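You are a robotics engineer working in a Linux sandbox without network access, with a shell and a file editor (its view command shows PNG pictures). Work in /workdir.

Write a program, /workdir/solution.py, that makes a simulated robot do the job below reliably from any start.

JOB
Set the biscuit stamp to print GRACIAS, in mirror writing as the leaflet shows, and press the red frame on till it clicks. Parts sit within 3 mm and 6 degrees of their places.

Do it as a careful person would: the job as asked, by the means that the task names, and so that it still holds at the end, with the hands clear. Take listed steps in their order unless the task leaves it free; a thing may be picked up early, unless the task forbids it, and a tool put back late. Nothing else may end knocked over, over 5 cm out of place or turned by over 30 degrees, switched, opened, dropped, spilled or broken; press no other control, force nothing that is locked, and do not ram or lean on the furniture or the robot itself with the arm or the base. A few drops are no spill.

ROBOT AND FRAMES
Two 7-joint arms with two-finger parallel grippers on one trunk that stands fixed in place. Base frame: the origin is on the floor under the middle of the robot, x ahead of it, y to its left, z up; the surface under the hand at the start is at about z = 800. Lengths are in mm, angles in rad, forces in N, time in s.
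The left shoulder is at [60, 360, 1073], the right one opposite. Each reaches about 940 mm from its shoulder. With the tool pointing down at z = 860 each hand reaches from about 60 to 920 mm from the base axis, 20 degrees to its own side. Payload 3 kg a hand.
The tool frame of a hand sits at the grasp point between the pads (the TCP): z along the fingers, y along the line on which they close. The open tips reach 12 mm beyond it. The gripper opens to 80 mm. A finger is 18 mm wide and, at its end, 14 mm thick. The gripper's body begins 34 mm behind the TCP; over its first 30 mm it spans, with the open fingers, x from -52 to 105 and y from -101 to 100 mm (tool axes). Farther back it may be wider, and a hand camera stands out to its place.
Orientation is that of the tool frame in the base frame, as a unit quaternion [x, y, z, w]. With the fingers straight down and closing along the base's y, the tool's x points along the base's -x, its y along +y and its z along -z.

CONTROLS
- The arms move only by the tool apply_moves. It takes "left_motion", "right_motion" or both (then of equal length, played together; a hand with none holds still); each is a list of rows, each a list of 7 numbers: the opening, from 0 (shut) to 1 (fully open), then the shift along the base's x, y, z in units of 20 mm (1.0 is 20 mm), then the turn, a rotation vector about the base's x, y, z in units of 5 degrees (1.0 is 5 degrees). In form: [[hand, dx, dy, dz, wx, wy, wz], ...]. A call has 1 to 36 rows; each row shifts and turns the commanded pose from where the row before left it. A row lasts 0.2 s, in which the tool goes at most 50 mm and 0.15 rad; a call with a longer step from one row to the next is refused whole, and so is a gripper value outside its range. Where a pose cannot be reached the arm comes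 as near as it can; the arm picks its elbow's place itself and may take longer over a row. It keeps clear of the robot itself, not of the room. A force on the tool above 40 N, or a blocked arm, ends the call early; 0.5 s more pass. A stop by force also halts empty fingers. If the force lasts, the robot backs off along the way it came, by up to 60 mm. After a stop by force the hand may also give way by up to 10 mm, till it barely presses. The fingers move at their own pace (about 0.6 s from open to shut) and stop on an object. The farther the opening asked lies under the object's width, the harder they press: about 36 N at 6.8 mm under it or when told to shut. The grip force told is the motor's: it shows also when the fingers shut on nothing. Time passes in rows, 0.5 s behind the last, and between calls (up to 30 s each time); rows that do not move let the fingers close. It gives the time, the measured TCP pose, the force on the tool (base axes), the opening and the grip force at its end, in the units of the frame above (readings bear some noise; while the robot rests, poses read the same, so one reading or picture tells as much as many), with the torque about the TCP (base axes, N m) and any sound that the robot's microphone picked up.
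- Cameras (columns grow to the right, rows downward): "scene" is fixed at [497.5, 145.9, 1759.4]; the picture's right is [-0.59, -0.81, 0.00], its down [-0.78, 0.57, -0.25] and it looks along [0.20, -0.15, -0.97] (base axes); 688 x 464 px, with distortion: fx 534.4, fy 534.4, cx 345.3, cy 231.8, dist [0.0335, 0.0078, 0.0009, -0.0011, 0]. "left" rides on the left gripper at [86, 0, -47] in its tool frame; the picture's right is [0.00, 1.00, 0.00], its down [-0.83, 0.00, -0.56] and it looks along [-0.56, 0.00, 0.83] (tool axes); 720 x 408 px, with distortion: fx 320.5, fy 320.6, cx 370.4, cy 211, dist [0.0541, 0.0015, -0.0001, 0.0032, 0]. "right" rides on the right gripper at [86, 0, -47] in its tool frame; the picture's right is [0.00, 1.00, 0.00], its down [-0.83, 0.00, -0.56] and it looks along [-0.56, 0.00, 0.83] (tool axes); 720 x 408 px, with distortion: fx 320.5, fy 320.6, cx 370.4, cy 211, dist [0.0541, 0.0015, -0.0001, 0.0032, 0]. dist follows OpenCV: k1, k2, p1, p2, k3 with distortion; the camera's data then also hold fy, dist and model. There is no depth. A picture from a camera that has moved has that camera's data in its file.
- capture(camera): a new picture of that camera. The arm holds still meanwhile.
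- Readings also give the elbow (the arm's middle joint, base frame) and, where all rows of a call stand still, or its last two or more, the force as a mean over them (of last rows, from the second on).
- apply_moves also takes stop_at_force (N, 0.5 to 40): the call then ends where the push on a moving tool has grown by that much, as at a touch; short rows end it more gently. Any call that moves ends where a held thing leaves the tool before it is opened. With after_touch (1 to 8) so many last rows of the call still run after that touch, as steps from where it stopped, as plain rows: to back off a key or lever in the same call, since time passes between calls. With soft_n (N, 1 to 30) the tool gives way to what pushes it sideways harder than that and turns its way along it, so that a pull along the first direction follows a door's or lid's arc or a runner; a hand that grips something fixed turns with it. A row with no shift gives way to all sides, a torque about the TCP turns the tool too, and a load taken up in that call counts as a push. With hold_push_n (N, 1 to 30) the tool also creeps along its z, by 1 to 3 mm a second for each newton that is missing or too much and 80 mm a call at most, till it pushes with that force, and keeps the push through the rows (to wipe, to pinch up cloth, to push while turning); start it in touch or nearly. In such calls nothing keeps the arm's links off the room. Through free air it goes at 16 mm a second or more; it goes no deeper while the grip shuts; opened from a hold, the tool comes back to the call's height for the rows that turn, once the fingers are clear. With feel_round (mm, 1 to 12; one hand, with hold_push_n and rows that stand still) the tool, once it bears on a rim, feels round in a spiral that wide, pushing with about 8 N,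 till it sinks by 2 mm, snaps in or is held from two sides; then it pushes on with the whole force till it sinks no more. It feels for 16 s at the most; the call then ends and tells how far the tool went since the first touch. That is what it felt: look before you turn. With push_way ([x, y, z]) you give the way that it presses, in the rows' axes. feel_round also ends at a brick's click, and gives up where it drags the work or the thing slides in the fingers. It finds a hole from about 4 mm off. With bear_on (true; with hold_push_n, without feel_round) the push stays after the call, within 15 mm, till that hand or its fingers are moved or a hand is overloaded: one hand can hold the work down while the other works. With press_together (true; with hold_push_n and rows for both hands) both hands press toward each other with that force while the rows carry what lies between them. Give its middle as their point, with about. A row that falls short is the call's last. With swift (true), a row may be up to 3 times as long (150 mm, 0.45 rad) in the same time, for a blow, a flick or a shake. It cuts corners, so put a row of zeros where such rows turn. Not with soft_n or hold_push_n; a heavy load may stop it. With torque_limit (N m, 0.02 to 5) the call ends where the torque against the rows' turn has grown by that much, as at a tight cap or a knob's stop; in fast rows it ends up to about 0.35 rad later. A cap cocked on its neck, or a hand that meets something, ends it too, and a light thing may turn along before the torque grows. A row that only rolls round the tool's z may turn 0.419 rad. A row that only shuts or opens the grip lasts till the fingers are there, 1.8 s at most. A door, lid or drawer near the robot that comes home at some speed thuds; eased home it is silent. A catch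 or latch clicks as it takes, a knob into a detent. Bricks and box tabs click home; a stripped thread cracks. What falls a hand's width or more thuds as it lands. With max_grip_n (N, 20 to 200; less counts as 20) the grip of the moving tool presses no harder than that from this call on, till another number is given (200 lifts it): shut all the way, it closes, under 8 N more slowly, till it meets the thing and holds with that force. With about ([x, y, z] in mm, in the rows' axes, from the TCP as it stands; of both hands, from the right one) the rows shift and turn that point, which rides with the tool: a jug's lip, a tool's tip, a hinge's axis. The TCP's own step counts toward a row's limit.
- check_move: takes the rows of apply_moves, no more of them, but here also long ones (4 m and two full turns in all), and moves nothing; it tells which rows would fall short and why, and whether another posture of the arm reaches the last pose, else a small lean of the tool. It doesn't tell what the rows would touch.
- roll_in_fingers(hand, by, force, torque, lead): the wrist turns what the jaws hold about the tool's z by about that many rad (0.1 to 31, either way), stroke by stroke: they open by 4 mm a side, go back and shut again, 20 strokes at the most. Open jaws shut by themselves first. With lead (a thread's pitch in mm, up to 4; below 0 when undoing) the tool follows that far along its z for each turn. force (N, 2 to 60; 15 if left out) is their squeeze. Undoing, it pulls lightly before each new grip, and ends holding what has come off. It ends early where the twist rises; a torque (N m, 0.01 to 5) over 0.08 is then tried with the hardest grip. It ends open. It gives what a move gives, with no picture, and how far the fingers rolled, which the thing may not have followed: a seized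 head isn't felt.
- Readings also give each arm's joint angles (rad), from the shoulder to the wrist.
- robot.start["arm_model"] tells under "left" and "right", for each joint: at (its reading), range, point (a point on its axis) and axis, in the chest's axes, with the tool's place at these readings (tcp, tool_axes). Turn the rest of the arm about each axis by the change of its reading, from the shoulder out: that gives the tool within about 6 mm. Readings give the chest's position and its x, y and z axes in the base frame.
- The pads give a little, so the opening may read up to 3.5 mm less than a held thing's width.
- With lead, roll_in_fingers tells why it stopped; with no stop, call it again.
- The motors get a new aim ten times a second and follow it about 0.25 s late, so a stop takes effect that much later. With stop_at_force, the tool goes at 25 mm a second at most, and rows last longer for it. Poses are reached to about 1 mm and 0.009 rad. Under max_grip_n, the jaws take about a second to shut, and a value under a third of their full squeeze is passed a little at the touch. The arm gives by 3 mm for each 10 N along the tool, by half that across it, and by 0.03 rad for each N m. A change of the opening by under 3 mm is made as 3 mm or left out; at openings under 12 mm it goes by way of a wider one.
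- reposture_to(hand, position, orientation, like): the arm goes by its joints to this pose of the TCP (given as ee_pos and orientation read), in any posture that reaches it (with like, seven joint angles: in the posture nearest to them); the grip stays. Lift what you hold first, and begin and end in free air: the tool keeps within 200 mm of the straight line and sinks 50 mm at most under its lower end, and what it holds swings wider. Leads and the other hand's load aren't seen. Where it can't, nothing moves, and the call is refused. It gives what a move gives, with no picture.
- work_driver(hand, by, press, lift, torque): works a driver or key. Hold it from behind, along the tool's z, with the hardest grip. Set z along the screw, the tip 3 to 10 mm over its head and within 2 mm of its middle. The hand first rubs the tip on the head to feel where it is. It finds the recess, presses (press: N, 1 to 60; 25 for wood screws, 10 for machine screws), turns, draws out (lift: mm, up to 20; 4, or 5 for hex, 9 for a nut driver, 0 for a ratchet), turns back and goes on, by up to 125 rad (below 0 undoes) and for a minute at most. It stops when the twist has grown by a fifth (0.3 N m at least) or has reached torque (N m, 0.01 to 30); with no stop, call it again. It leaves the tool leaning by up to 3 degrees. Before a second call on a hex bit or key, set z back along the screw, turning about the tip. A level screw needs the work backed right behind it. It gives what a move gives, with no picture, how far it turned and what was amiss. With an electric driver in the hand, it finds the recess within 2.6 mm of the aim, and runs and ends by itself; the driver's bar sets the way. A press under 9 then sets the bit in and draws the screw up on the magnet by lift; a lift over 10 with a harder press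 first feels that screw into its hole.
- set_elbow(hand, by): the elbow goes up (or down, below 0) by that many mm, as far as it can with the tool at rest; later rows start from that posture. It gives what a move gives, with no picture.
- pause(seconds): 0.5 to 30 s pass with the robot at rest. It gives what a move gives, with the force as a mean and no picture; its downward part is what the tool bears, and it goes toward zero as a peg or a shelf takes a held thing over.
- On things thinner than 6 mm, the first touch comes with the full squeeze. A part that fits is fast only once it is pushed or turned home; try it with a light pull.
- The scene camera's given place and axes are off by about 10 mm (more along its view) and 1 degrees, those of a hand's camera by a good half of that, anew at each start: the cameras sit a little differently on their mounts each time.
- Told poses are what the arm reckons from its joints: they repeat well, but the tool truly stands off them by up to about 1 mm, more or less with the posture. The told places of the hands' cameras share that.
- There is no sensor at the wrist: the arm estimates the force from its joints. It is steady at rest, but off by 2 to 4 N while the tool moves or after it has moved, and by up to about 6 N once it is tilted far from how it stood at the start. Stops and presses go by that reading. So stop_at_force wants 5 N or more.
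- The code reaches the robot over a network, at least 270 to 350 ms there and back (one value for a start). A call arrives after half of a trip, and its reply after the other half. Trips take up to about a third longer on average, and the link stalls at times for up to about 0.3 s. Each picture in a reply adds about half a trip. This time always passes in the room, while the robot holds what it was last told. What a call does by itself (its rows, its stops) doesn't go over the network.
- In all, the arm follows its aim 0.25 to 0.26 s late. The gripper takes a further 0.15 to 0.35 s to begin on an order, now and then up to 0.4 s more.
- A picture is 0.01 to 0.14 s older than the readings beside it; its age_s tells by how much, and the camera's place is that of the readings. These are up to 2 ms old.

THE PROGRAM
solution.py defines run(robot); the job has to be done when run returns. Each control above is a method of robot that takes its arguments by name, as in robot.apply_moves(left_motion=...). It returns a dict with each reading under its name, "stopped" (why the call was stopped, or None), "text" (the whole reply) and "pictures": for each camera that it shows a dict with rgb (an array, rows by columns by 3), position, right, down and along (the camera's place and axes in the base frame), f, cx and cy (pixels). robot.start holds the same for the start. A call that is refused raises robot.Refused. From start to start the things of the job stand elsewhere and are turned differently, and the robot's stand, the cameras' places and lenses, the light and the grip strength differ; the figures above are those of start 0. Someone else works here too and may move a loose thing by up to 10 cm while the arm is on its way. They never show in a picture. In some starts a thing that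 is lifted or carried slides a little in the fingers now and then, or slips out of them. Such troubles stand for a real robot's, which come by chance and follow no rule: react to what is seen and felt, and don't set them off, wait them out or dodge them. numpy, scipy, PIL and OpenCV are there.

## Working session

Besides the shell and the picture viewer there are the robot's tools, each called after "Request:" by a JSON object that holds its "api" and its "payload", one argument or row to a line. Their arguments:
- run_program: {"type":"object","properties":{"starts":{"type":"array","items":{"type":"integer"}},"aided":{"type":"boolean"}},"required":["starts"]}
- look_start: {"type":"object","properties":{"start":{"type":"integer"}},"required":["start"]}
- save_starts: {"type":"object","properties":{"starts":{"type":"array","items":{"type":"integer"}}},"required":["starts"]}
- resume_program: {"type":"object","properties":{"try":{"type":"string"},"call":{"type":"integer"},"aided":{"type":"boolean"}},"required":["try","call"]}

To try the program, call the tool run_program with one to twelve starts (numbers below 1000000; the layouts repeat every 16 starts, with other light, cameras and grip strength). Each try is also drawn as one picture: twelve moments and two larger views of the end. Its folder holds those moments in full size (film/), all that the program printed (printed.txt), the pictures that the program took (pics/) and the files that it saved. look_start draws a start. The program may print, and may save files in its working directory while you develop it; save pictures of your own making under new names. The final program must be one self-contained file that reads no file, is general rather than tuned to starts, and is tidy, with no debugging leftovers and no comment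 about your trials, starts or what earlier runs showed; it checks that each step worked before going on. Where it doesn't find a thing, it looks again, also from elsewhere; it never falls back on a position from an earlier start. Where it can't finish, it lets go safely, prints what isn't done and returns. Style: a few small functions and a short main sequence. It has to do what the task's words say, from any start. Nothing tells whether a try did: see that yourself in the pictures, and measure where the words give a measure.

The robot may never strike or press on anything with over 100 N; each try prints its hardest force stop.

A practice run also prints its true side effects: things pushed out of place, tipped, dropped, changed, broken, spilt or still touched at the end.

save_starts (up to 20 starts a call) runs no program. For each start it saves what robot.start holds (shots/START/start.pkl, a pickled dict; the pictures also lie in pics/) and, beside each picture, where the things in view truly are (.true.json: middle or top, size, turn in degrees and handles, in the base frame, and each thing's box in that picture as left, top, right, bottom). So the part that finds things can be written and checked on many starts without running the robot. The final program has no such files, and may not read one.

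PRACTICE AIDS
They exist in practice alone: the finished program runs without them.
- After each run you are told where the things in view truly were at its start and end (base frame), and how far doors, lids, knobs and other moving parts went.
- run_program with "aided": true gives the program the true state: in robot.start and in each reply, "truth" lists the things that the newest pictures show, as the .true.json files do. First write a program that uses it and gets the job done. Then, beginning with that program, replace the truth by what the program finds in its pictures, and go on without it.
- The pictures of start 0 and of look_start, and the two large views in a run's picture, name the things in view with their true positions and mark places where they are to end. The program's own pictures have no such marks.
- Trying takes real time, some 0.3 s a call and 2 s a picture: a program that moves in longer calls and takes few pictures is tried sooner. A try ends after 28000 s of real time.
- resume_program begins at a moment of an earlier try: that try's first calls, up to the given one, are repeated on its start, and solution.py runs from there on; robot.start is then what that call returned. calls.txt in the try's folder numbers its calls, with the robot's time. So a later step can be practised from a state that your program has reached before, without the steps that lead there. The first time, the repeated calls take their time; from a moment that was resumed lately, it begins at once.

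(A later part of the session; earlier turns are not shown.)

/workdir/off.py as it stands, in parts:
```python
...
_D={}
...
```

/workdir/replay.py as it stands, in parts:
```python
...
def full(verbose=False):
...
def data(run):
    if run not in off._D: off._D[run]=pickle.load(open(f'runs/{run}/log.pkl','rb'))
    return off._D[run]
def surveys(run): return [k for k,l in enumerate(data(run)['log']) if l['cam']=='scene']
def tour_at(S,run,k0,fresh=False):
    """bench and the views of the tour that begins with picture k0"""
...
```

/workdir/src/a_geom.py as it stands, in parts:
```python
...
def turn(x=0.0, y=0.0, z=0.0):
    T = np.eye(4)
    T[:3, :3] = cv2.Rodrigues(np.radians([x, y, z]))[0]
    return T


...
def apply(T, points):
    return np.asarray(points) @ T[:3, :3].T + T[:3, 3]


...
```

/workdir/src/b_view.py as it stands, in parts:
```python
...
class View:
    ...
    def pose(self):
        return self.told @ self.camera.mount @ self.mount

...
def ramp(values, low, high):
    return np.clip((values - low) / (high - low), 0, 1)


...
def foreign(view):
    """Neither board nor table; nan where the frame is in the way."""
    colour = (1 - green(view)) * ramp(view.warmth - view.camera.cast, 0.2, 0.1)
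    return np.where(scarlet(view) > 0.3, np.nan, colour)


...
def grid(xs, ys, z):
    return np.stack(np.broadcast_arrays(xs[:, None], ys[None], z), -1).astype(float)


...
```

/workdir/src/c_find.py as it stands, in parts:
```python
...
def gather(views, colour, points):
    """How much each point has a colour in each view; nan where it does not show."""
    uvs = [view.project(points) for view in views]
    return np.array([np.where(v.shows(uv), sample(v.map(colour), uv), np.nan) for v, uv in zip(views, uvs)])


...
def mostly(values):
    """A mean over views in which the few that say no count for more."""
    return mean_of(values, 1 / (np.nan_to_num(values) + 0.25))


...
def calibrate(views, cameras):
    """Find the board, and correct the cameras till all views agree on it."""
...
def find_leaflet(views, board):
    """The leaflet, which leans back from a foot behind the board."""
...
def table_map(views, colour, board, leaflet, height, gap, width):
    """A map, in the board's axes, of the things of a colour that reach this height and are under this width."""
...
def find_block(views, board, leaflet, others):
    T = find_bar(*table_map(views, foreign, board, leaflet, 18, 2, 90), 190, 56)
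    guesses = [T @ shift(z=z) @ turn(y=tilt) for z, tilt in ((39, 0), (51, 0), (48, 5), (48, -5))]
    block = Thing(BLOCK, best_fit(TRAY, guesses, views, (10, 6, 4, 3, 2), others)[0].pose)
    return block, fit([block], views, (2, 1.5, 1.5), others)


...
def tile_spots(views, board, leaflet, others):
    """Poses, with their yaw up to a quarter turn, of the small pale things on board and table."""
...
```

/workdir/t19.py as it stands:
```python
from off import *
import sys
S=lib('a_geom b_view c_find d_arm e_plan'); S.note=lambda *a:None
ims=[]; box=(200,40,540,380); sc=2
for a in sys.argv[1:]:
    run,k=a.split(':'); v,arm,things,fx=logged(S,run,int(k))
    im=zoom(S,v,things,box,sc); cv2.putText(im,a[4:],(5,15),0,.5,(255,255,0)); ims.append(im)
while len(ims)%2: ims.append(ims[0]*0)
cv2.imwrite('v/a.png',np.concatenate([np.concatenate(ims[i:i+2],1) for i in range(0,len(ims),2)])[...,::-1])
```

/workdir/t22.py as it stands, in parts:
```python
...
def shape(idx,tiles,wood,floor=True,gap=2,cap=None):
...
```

View /workdir/v/a.png

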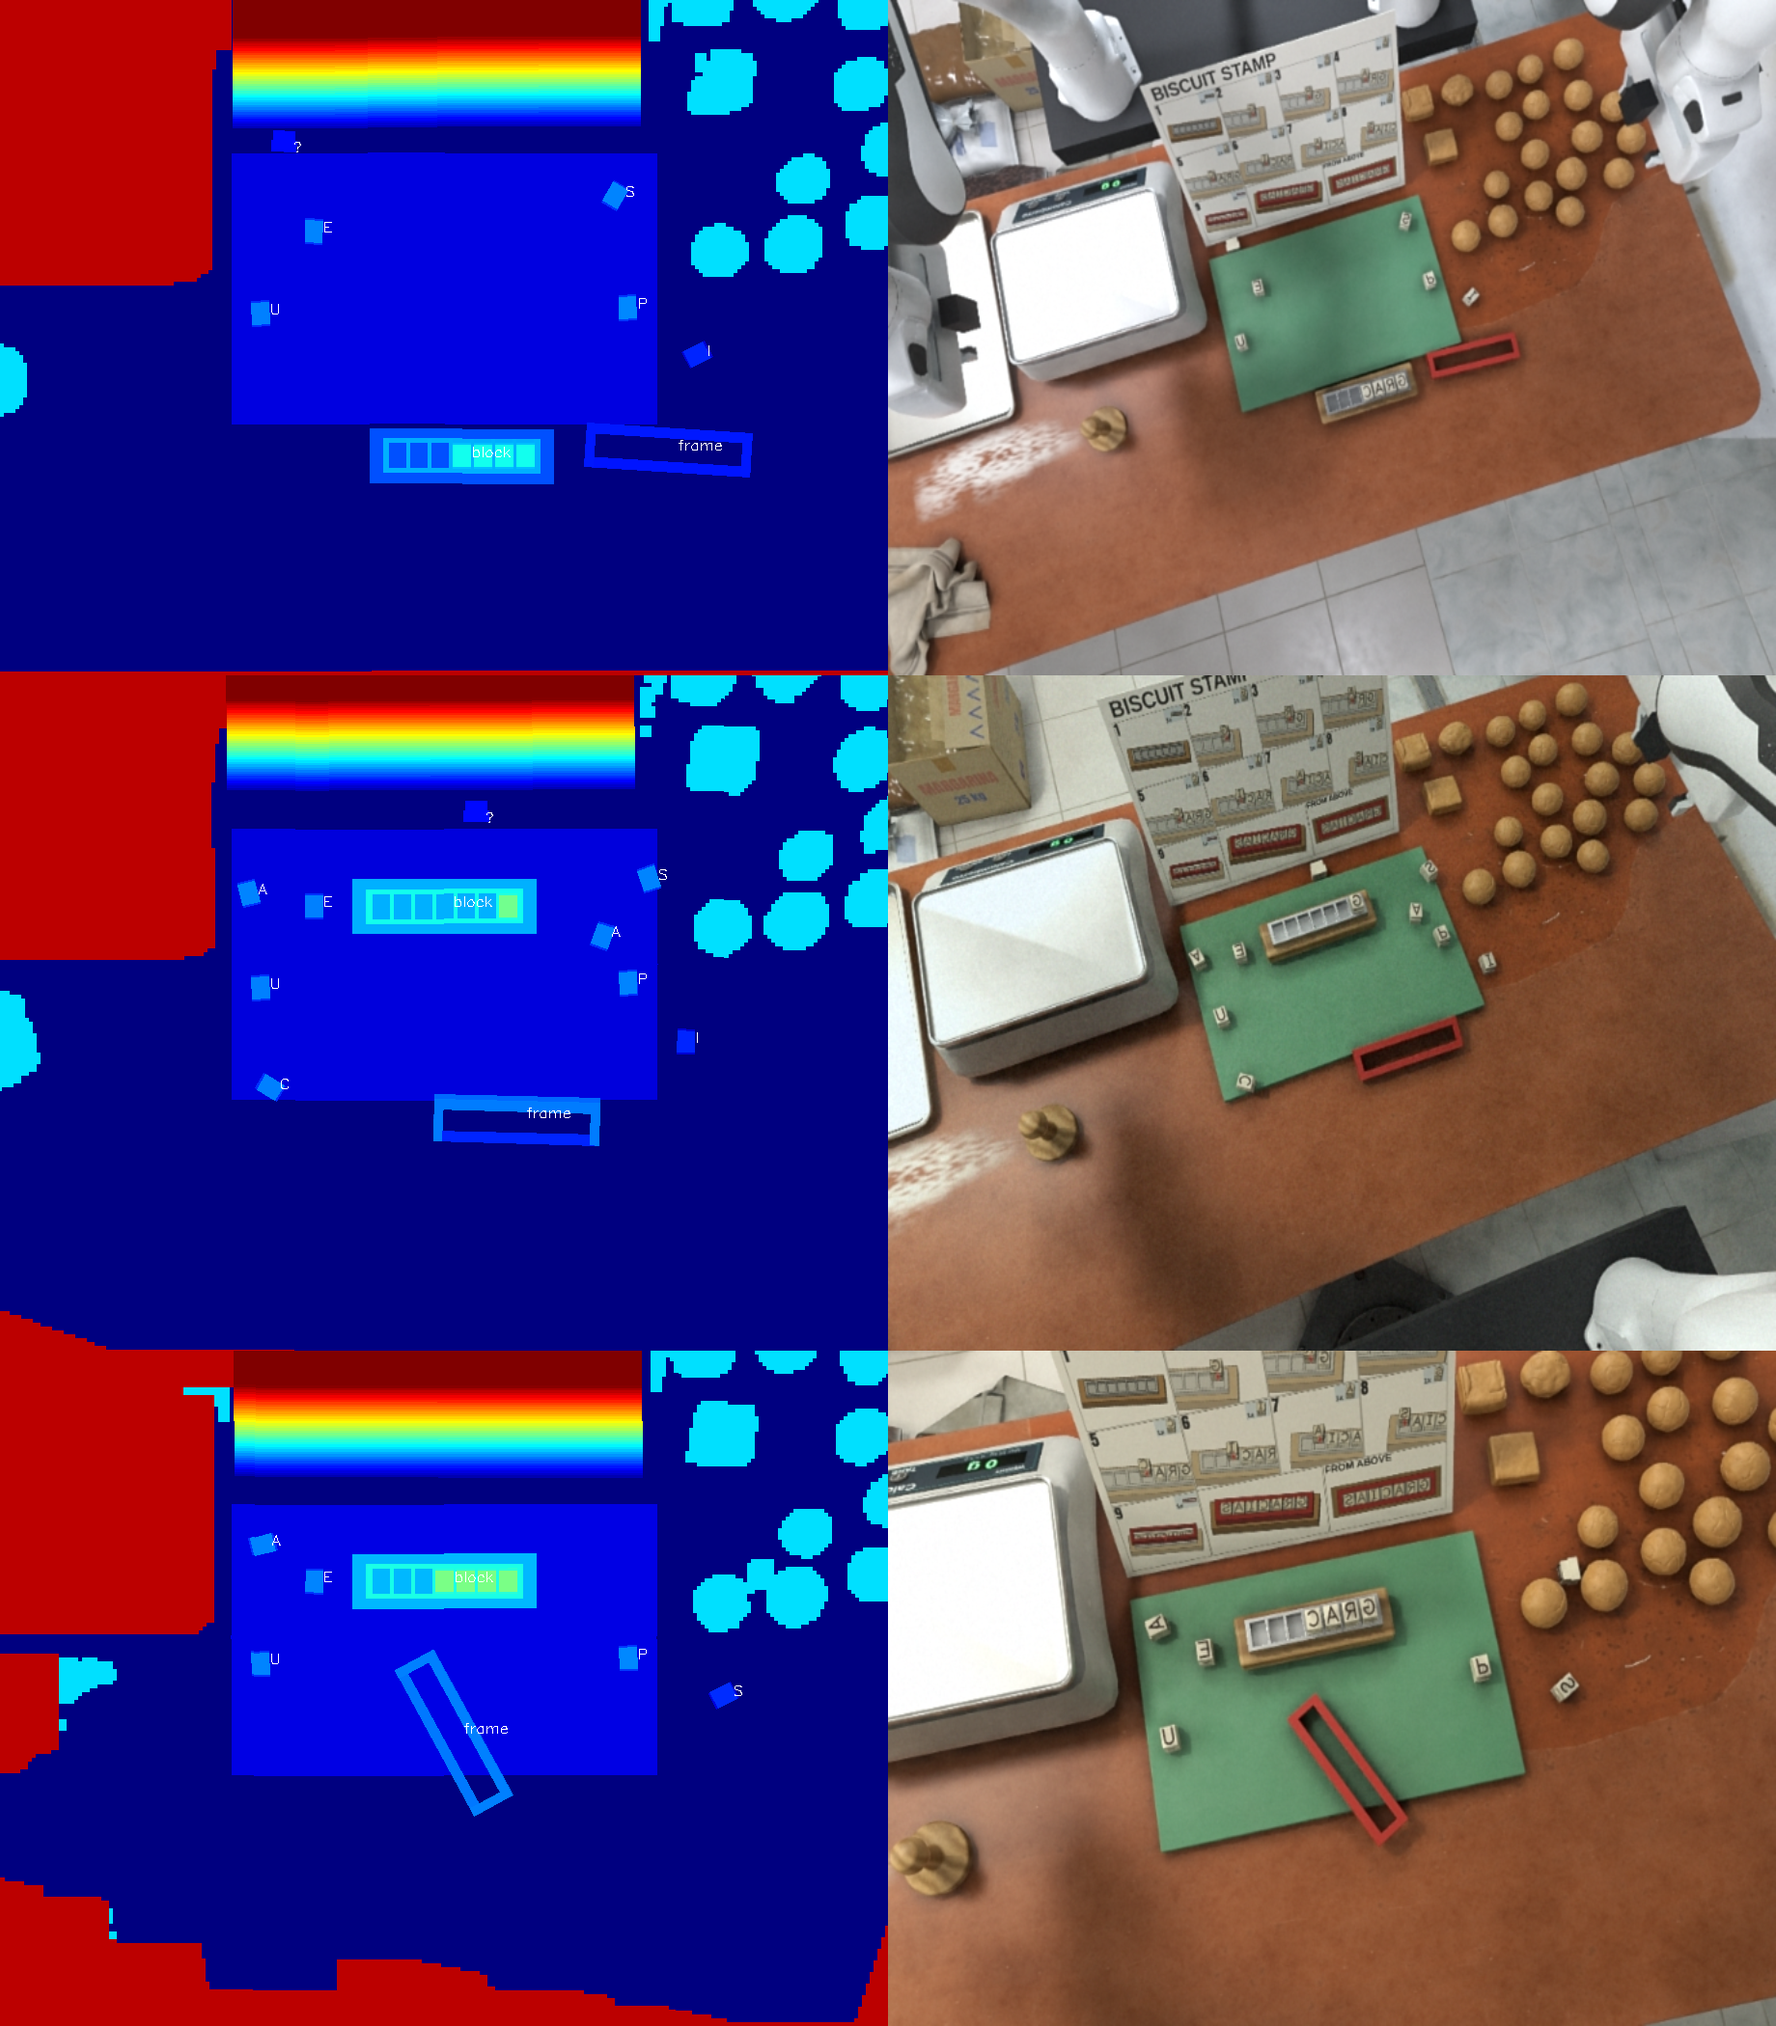

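```bash
cd /workdir && export OMP_NUM_THREADS=1 OPENBLAS_NUM_THREADS=1; cat > t26.py <<'E'
from replay import *
S=full()
import glob
for d in sorted(glob.glob('runs/02[13]_*')):
    run=d[5:]; D=data(run); k=surveys(run)[0]
    b=tour_at(S,run,k); st=D['log'][k+11]['st']; 
    for c in [b.scene]+[a.camera for a in b.arms]: c.mount,c.cast=st['cams'][c.name]
    B=st['fixed'][0]; out=run[4:]
    top=S.apply(B,S.grid(np.arange(-200,200,10),np.arange(-120,120,10),0))
    tl=np.array([S.apply(p,S.grid(np.arange(-8,8.1,2),np.arange(-10,10.1,2),21)) for n,p,le in st['things'] if n not in('block','frame',342,430) and le and p[2,2]>.9])
    dg=np.array([S.apply(B,S.grid(np.arange(-10,11,4),np.arange(-10,11,4),20)+(x,y,0)) for x,y in((285,40),(361,46),(371,113))])
    for name in('scene','left','right'):
        V=[v for v in b.views if v.camera.name==name]
        g=lambda P:S.gather(V,lambda v:v.blue,P.reshape(-1,P.shape[-2],3))
        bb=np.nanmedian(g(top)); t=np.nanpercentile(g(tl),(10,50))-bb; dd=np.nanpercentile(g(dg),(50,90))-bb
        out+=' | %5.2f t %5.2f %5.2f d %5.2f %5.2f'%(bb,*t,*dd)
    print(out); off._D.clear()
E
python3 t26.py 2>/dev/null
```

```text
start1 | -0.22 t  0.11  0.13 d -0.19 -0.15 | -0.20 t  0.10  0.13 d -0.20 -0.16 | -0.22 t  0.11  0.13 d -0.20 -0.13
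start10 | -0.31 t  0.10  0.13 d -0.21 -0.15 | -0.33 t  0.08  0.15 d -0.21 -0.15 | -0.30 t  0.10  0.14 d -0.22 -0.16
start11 | -0.17 t  0.10  0.12 d -0.23 -0.19 | -0.22 t  0.09  0.13 d -0.24 -0.20 | -0.22 t  0.10  0.13 d -0.24 -0.20
start12 | -0.31 t  0.11  0.14 d -0.20 -0.16 | -0.30 t  0.09  0.13 d -0.23 -0.17 | -0.34 t  0.06  0.14 d   nan   nan
start15 | -0.24 t  0.11  0.13 d -0.23 -0.19 | -0.19 t  0.11  0.14 d -0.20 -0.18 | -0.22 t  0.07  0.13 d -0.24 -0.12
start2 | -0.28 t  0.11  0.14 d -0.21 -0.15 | -0.28 t  0.10  0.14 d -0.22 -0.15 | -0.25 t  0.10  0.15 d -0.23 -0.13
start6 | -0.24 t  0.09  0.12 d -0.22 -0.18 | -0.20 t  0.09  0.12 d -0.23 -0.19 | -0.20 t  0.11  0.13 d   nan   nan
start7 | -0.27 t  0.10  0.13 d -0.20 -0.17 | -0.25 t  0.10  0.13 d -0.22 -0.19 | -0.24 t  0.11  0.14 d -0.22 -0.07
start8 | -0.25 t  0.11  0.13 d -0.20 -0.14 | -0.24 t  0.10  0.13 d  0.21  0.25 | -0.23 t  0.10  0.13 d -0.20 -0.14
start0 | -0.23 t  0.11  0.13 d -0.20 -0.14 | -0.23 t  0.10  0.14 d -0.22 -0.14 | -0.22 t  0.09  0.12 d -0.22 -0.09
start12 | -0.31 t  0.11  0.13 d -0.20 -0.16 | -0.30 t  0.09  0.13 d -0.23 -0.17 | -0.34 t  0.05  0.14 d   nan   nan
start13 | -0.21 t  0.10  0.13 d -0.21 -0.17 | -0.21 t  0.11  0.13 d -0.23 -0.17 | -0.23 t  0.10  0.14 d -0.01  0.20
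start14 | -0.37 t  0.09  0.14 d -0.21 -0.16 | -0.31 t  0.11  0.15 d -0.23 -0.17 | -0.31 t  0.09  0.14 d -0.23 -0.16
start3 | -0.28 t  0.10  0.13 d -0.22 -0.15 | -0.29 t  0.11  0.14 d  0.25  0.27 | -0.27 t  0.09  0.14 d -0.23 -0.10
start4 | -0.29 t  0.10  0.13 d -0.22 -0.15 | -0.24 t  0.11  0.13 d  0.23  0.24 | -0.29 t  0.06  0.13 d -0.23 -0.17
start5 | -0.27 t  0.10  0.14 d -0.21 -0.16 | -0.27 t  0.09  0.14 d -0.20 -0.15 | -0.25 t  0.08  0.13 d -0.23 -0.18
start6 | -0.24 t  0.09  0.12 d -0.22 -0.18 | -0.20 t  0.09  0.12 d -0.23 -0.20 | -0.20 t  0.11  0.13 d   nan   nan
start9 | -0.26 t  0.11  0.14 d -0.22 -0.18 | -0.24 t  0.11  0.14 d -0.24 -0.20 | -0.26 t  0.09  0.13 d -0.25 -0.19
```

```bash
cd /workdir && export OMP_NUM_THREADS=1 OPENBLAS_NUM_THREADS=1; cat > t27.py <<'E'
from replay import *
import sys
S=full(); ims=[]
for a in sys.argv[1:]:
    run,i=a.split(':'); k=surveys(run)[int(i)]; b=tour_at(S,run,k); V=b.views
    board=S.calibrate(V,[b.scene]+[a.camera for a in b.arms]); lf=S.find_leaflet(V,board)
    col,P=S.table_map(V,S.pale,board,lf,15,1,44); g=S.gather(V,S.pale,P)
    im=lambda m:cv2.cvtColor(np.uint8(np.nan_to_num(m,nan=.3).clip(0,1)*255).T[::-1].copy(),cv2.COLOR_GRAY2BGR)
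    A=im(col)
    for T in S.tile_spots(V,board,lf,[]):
        p=S.apply(S.inv(board.pose),T[:3,3]); cv2.circle(A,(int(p[0]+420),int(219-p[1])),16,(0,0,255))
    small=[cv2.resize(im(x),(210,150),interpolation=cv2.INTER_AREA) for x in list(g)+[g[0]*0]*5]
    ims.append(np.concatenate([A,np.concatenate([np.concatenate(small[i:i+4],1) for i in range(0,16,4)])],1))
cv2.imwrite('v/a.png',np.concatenate(ims))
E
rm -f v/a.png; python3 t27.py 023_start4:2 023_start13:0
```

```text
(no output)
```

View /workdir/v/a.png

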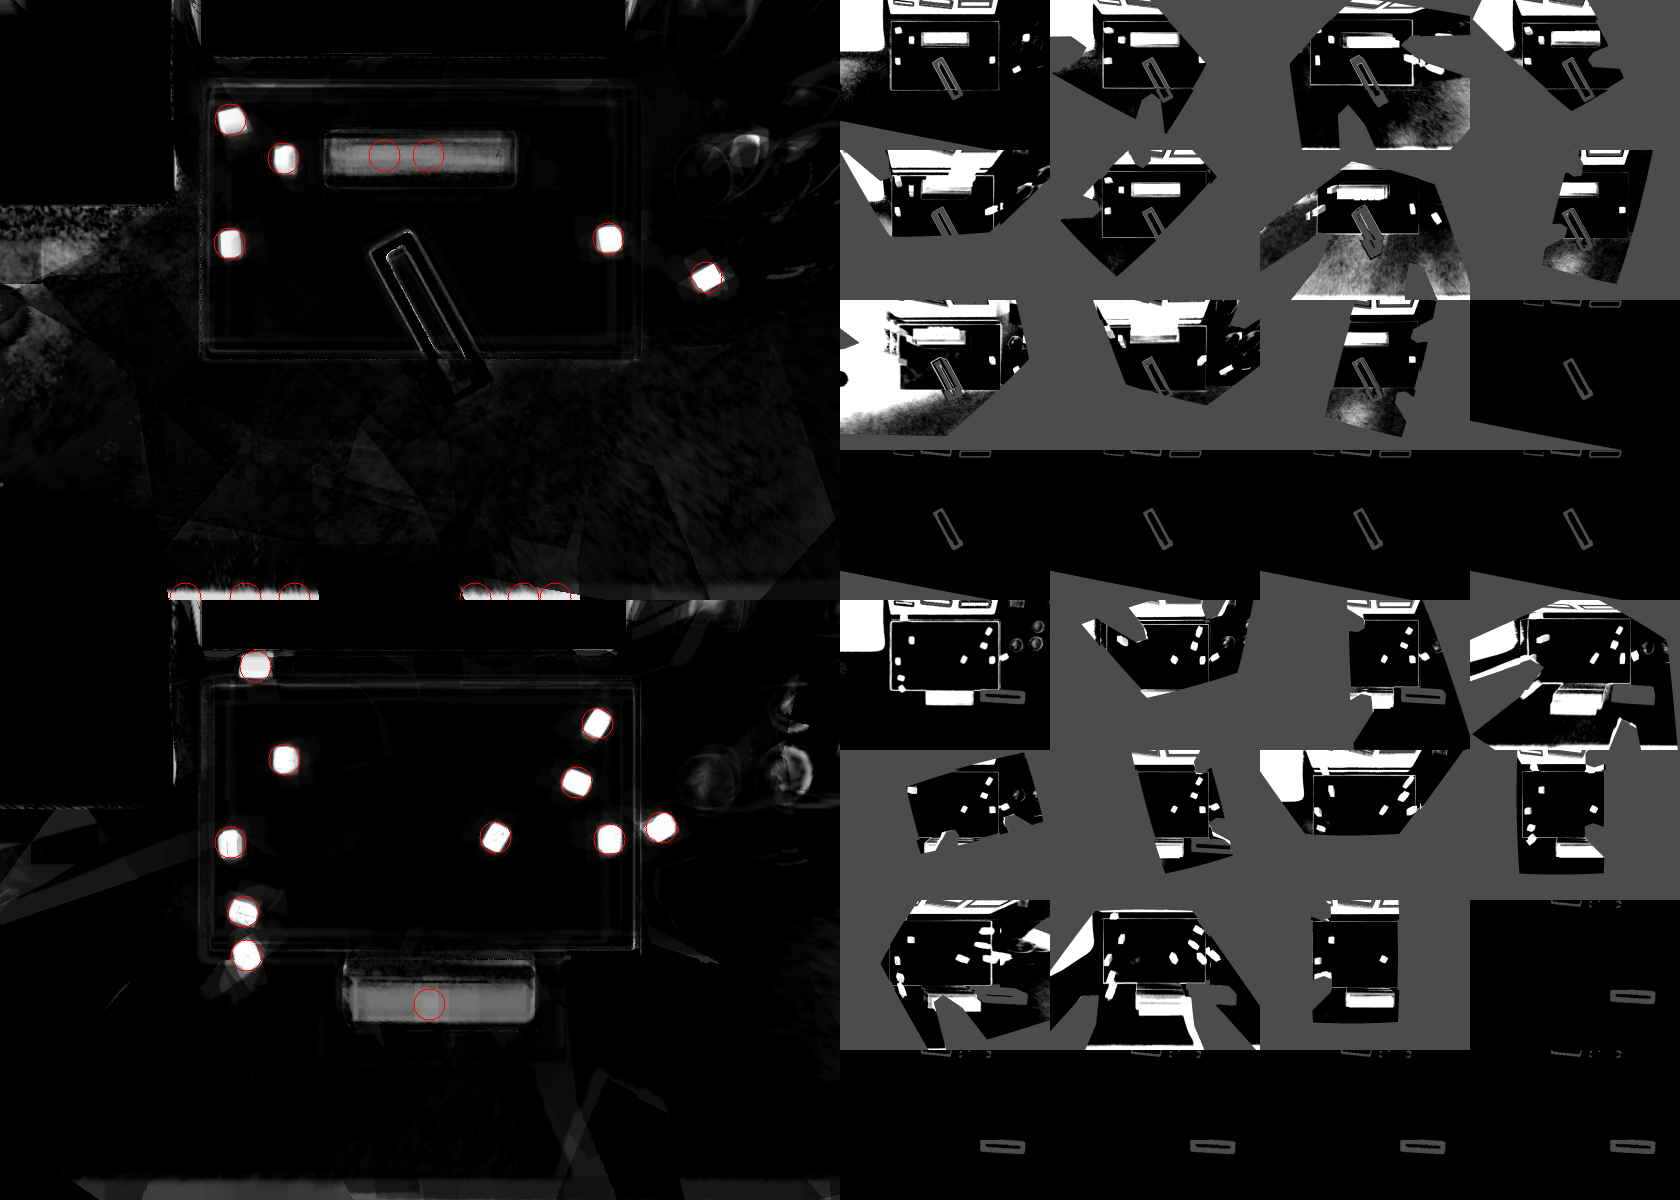

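```bash
cd /workdir && grep -H "left the tool\|held thing" runs/*/notes.txt | cut -c1-150; for r in 023_start0 021_start7; do python3 brief.py $r | cut -c1-150; done; grep -n "left the tool" -B3 runs/023_start9/calls.txt | cut -c1-400 | head -20
```

```text
runs/015_start0/notes.txt:84/25 187s   ! apply_moves stopped in row 13 (right hand): the held thing left the tool; the comm (stopped in row 13 (right 
runs/015_start0/notes.txt:155/45 366s   ! apply_moves stopped in row 12 (right hand): the held thing left the tool; the comm (stopped in row 12 (right
runs/020_start0/notes.txt:180/49 390s   ! apply_moves stopped in row 8 (right hand): the held thing left the tool; the comma (heard: thud)
runs/020_start3/notes.txt:140/38 371s   ! apply_moves stopped in row 3 (left hand): the held thing left the tool; the comman ()
runs/020_start3/notes.txt:273/78 687s   ! apply_moves stopped in row 11 (right hand): the held thing left the tool; the comm (heard: thud)
runs/020_start4/notes.txt:34/11 118s   ! apply_moves stopped in row 5 (right hand): the held thing left the tool; the comma ()
runs/021_start7/notes.txt:83/20 207s   ! apply_moves stopped in row 5 (left hand): the held thing left the tool; the comman ()
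runs/021_start7/notes.txt:141/36 374s   ! apply_moves stopped in row 3 (left hand): the held thing left the tool; the comman ()
runs/021_start7/notes.txt:175/48 486s   ! apply_moves stopped in row 3 (left hand): the held thing left the tool; the comman ()
runs/021_start7/notes.txt:332/84 859s   ! apply_moves stopped in row 17 (right hand): the held thing left the tool; the comm ()
runs/023_start0/notes.txt:78/19 197s   ! apply_moves stopped in row 6 (right hand): the held thing left the tool; the comma ()
runs/023_start0/notes.txt:184/44 457s   ! apply_moves stopped in row 3 (left hand): the held thing left the tool; the comman ()
runs/023_start4/notes.txt:138/37 391s   ! apply_moves stopped in row 3 (right hand): the held thing left the tool; the comma ()
runs/023_start9/notes.txt:48/14 138s   ! apply_moves stopped in row 3 (right hand): the held thing left the tool; the comma ()
runs/023_start9/notes.txt:244/56 578s   ! apply_moves stopped in row 7 (right hand): the held thing left the tool; the comma ()
== 023_start0

  26/10 S:GEPCASRIUA ()
26/10 G r g22/34  0> 0 at0.9 w21.3 L0.58(-0.2 0.5 p-0) -0.1
42/13 R l g22/34 30>30 at-0.2 w21.3 L0.76(-1.3 1.0 p1) -1.2
59/16 A r g18/30  0> 0 stage at0.1 w17.5
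71/18 A r g22/34 20>20 at0.1 w20.9 !stopped in row 6 (right hand): the held thing left
  79/19 T:a part slipped out of the fingers
  104/30 S:EIACPSUA (0 1)
104/30 A r g22/34 10>10 at-0.1 w21.3 L0.51(-0.0 -0.4 p0) 0.8
119/33 C l g22/33! 15>10 stage at0.2 w21.3
131/35 C r g22/34 10>10 at-0.1 w20.9 L0.60(0.0 -0.6 p0) 0.6
147/38 I r g22/34 10>10 at-0.5 w20.9 L0.61(0.2 2.4 p0) 0.5
163/41 A r g22/34 30>40 stage at0.3 w24.7
176/43 A l g22/34 10>10 at0.1 w20.9 !stopped in row 3 (left hand): the held thing left 
  185/44 T:a part slipped out of the fingers
  212/55 S:EAUSP (0 1 2 3 4)
212/55 A l g22/34 10>10 at-0.6 w21.3 L0.74(-0.1 0.2 p-0) 0.4
228/58 S l g22/34  0> 0 at-0.5 w21.3 L0.79(-2.1 0.9 p-0) -0.1
247/62 frame r g44/56 20>10 at0.1 w43.3 L0.67(0.0 4.5 p0) 1.2 P30F-0.4 P34T-2.2
  266/64 T:the right hand did not get where it should
== 021_start7

  28/10 S:PIUCESARG? ()
28/10 G l g22/34 11>10 at0.3 w21.1 L0.63(-1.1 0.7 p-0) -0.1
43/13 R r g22/34  0> 0 at-0.5 w21.1 L0.80(-0.5 0.1 p-0) 0.1
59/16 A r g22/34  1> 0 at-0.5 w24.7 L0.72(-1.0 3.4 p-0) 0.2
74/19 C l g18/30! 24>20 stage at-0.0 w17.4 !stopped in row 5 (left hand): the held thing left 
  84/20 T:a part slipped out of the fingers
  112/31 S:IEPUSC? (0 1 2)
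112/31 C l g18/30  0> 0 stage at0.4 w17.7
124/33 C l g18/30 40>30 stage at0.2 w17.4
135/35 C l g22/34 10>10 at0.2 w21.1 !stopped in row 3 (left hand): the held thing left 
  142/36 T:a part slipped out of the fingers
  169/47 S:UISPEC? (0 1 2)
169/47 C l g26/38  0> 0 stage at0.4 w25.2 !stopped in row 3 (left hand): the held thing left 
  176/48 T:a part slipped out of the fingers
  202/59 S:EPUISC? (0 1 2)
202/59 C l g26/38  0> 0 stage at0.4 w25.2
213/61 C l g22/34 40>30 stage at-0.0 w21.1
224/63 C l g22/34  0> 0 at-0.3 w21.1 L0.54(0.0 -0.0 p0) -0.2
239/66 I l g22/34  8>10 at0.4 w21.1 L0.58(-0.5 -0.7 p0) 0.6
255/69 ? l g26/80! 31>30 stage at-0.3 w25.7
266/71 ? l g26/38  0> 0 stage
269/72 A l g26/38  0> 0 stage at0.0 w25.2
280/74 A l g22/34 40>30 stage at0.3 w21.1
291/76 A l g22/34 10>10 at0.1 w21.1 L0.59(-1.1 0.3 p0) -0.3
307/79 S l g22/34  1> 0 at-0.2 w21.1 L0.62(-1.7 1.0 p-0) -0.2
324/83 frame r g44/56! 15>20 stage at0.2 w43.4 !stopped in row 17 (right hand): the held thing lef
  333/84 T:a part slipped out of the fingers
  362/95 S:PUE (0 1 2 3 4 5 6)
364/96 frame r g44/56 10>10 at-0.3 w43.4 L0.63(0.1 -0.1 p0) -0.2 P30T-1.4
```

```bash
cd /workdir && export OMP_NUM_THREADS=1 OPENBLAS_NUM_THREADS=1; cp -r src src_v3; cat > t28.py <<'E'
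from replay import *
import sys
S=full(); ims=[]
for a in sys.argv[1:]:
    run,i=a.split(':'); k=surveys(run)[int(i)]; b=tour_at(S,run,k); V=b.views; C=[b.scene]+[a.camera for a in b.arms]
    board=S.calibrate(V,C); lf=S.find_leaflet(V,board); bl,ag=S.find_block(V,board,lf,[board,lf])
    top=S.apply(board.pose,S.grid(np.arange(-200,200,10),np.arange(-120,120,10),0))
    bb={c:np.nanmedian(S.gather([v for v in V if v.camera is c],lambda v:v.blue,top)) for c in C}
    P=S.apply(bl.pose,S.grid(np.arange(-110,110),np.arange(-40,40),10))
    g=S.gather(V,lambda v:v.blue-bb[v.camera],P); 
    cream=S.gather(V,lambda v:S.foreign(v)*S.ramp(v.blue-bb[v.camera],-.12,0.02)*S.ramp(v.blue-bb[v.camera],.27,.2),P)
    im=lambda m:cv2.cvtColor(np.uint8(np.nan_to_num(m,nan=.3).clip(0,1)*255).T[::-1].copy(),cv2.COLOR_GRAY2BGR)
    ims.append(np.concatenate([im(S.mostly(cream))]+[im(x) for x in cream[[0,1,2,6,7]]]+[im((g[1]+.2)*1.5)],1))
    print(a,np.nanpercentile(S.gather(V,lambda v:v.blue-bb[v.camera],S.apply(bl.pose@S.turn(z=180*(bl.pose[:3,1]@board.pose[:3,1]<0)),S.grid(np.arange(-75,-55),np.arange(-12,12),0))),(10,30,50,90)))
    off._D.clear()
cv2.imwrite('v/a.png',np.concatenate(ims))
E
rm -f v/a.png; python3 t28.py 023_start4:2 023_start13:1 023_start0:1 023_start0:2 021_start7:1 023_start9:1 023_start14:1 023_start12:1
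```

```text
023_start4:2 [0.22 0.23 0.24 0.27]
023_start13:1 [0.23 0.24 0.25 0.26]
023_start0:1 [0.21 0.23 0.24 0.26]
023_start0:2 [0.21 0.23 0.24 0.26]
021_start7:1 [0.23 0.24 0.24 0.26]
023_start9:1 [0.22 0.24 0.25 0.27]
023_start14:1 [0.24 0.25 0.25 0.27]
023_start12:1 [0.08 0.11 0.13 0.17]
```

View /workdir/v/a.png

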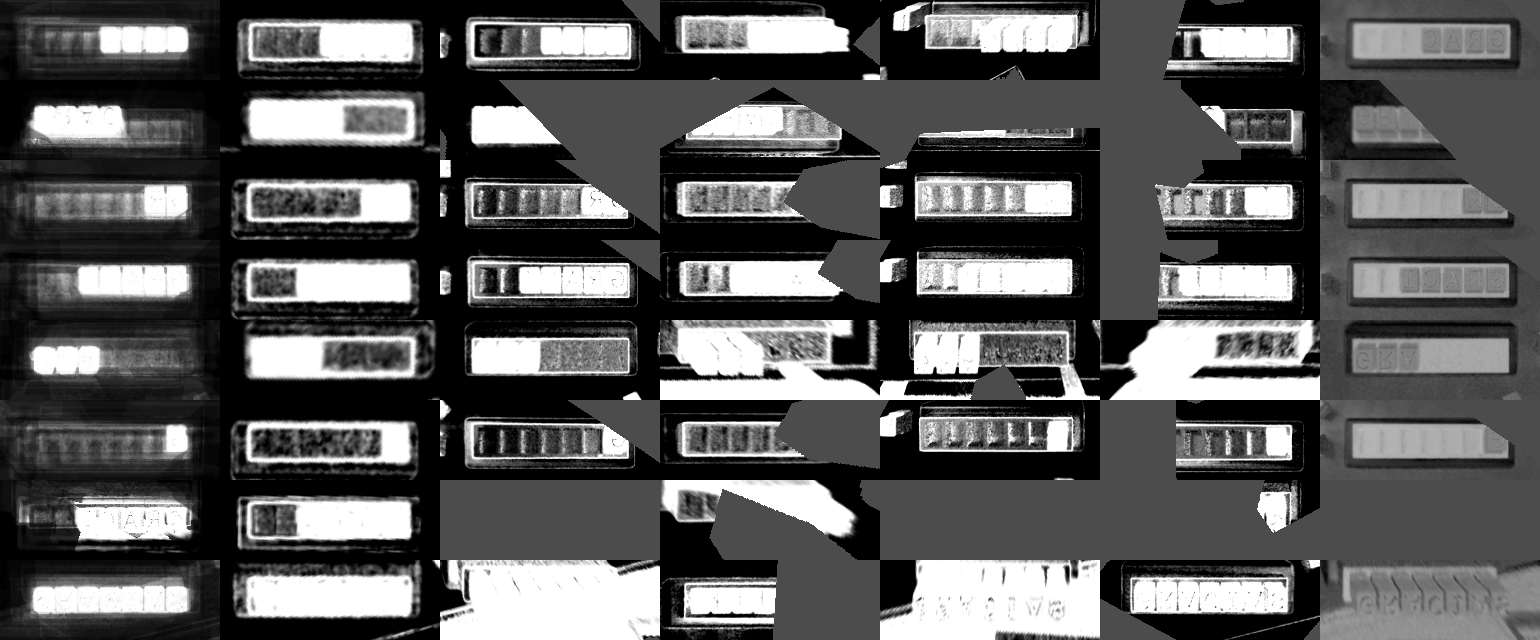

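```bash
cd /workdir && export OMP_NUM_THREADS=1 OPENBLAS_NUM_THREADS=1; tail -12 runs/023_start12/notes.txt | cut -c1-150; grep "^604/181" runs/023_start13/notes.txt | cut -c1-150;  tail -8 runs/023_start0/notes.txt | cut -c1-250; tail -5 runs/023_start0/calls.txt | cut -c1-300; n=$(tail -1 runs/023_start12/notes.txt | cut -d' ' -f1 | cut -d/ -f2); rm -f v/a.png; python3 t19.py 023_start12:$n 023_start12:$((n-1))
```

```text
218/53 534s MATE 0 [0.0 0.0] [-0.1 -0.4 -0.1 -0.2 -0.1 -0.0]
219/53 538s   ! apply_moves None (heard: snap)
219/53 538s PRESS 30 True [-0.2 1.1 -2.5 -0.1 -0.9 -0.2]
223/54 546s track frame 0.81 [0.4 -0.3 0.0 -0.0 -0.0 -0.0] 0.30
223/54 546s   pocket None 0.43 0.36 [-0.2 -0.5 -0.1 0.2 -0.1 0.0]
223/54 546s   pocket R 0.60 0.69 [-0.0 -0.3 0.1 0.1 0.1 0.0]
223/54 546s   pocket A 0.46 0.66 [0.1 0.2 0.1 0.2 0.2 -0.1]
223/54 546s   pocket C 0.55 0.75 [-0.1 0.5 0.2 -0.2 0.0 -0.0]
223/54 546s   pocket I 0.74 0.93 [0.0 0.3 0.1 -0.2 0.1 0.2]
223/54 546s   pocket A 0.53 0.73 [0.2 0.1 0.3 -0.1 0.2 -0.0]
223/54 546s   pocket S 0.69 0.87 [-0.1 -0.4 0.4 0.1 -0.1 0.0]
223/54 546s TROUBLE the word is not whole
604/181 1812s survey block 0.61 [18.5 -173.3 26.9 -0.3 -0.2 -0.1]
604/181 1812s survey frame 0.70 [232.8 -166.9 -13.2 0.4 -2.1 176.3]
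604/181 1812s   pocket G 0.72 0.81 [0.5 -0.3 -0.0 -0.0 -0.1 0.1]
604/181 1812s   pocket None 0.67 0.68 [0.3 -0.4 0.0 0.0 0.0 -0.1]
604/181 1812s   pocket A 0.66 0.85 [0.4 -0.7 -0.4 0.1 0.0 0.0]
604/181 1812s   pocket C 0.71 0.89 [0.5 -0.5 -0.2 0.1 0.1 -0.0]
604/181 1812s   pocket None 0.45 0.27 [-0.8 -0.4 -0.8 0.1 -0.2 0.0]
604/181 1812s   pocket None 0.46 0.37 [-0.8 -0.3 -1.0 -0.0 -0.2 0.0]
604/181 1812s   pocket None 0.46 0.35 [-0.9 -0.5 -0.9 0.1 -0.2 0.1]
604/181 1812s   spots ((0.82 None [-166.6 142.4 -3.1] 90.15))
604/181 1812s   spots ()
604/181 1812s SURVEY SEIPU? (0 2 3)
604/181 1812s DRAG tile ? left 80 [-5.6 47.0 13.9 0.0 15.0 -180.0] [0.0 60.0 0.1]
253/63 635s width 43.30 44
256/64 642s load 0.67 [0.0 -0.4 4.5 2.0 0.0 -0.4] alt 0.66 [-0.3 4.6 0.2] 0.67
256/64 642s track block 0.67 [-0.4 -0.7 -0.0 0.1 0.0 -0.1] 0.19
260/64 652s MATE 0 [0.0 0.0] [-0.8 0.0 1.2 0.6 -0.1 -0.2]
261/64 656s PRESS 30 False [-0.2 0.6 -0.4 0.2 -1.1 -0.3]
262/64 660s   ! apply_moves None (heard: snap)
262/64 660s PRESS 34 True [0.2 0.8 -2.2 0.4 -1.4 -0.3]
266/64 671s TROUBLE the right hand did not get where it should
263 662.8 s apply_moves
264 664.3 s apply_moves
265 669.3 s apply_moves
266 670.6 s apply_moves
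267 674.8 s apply_moves
```

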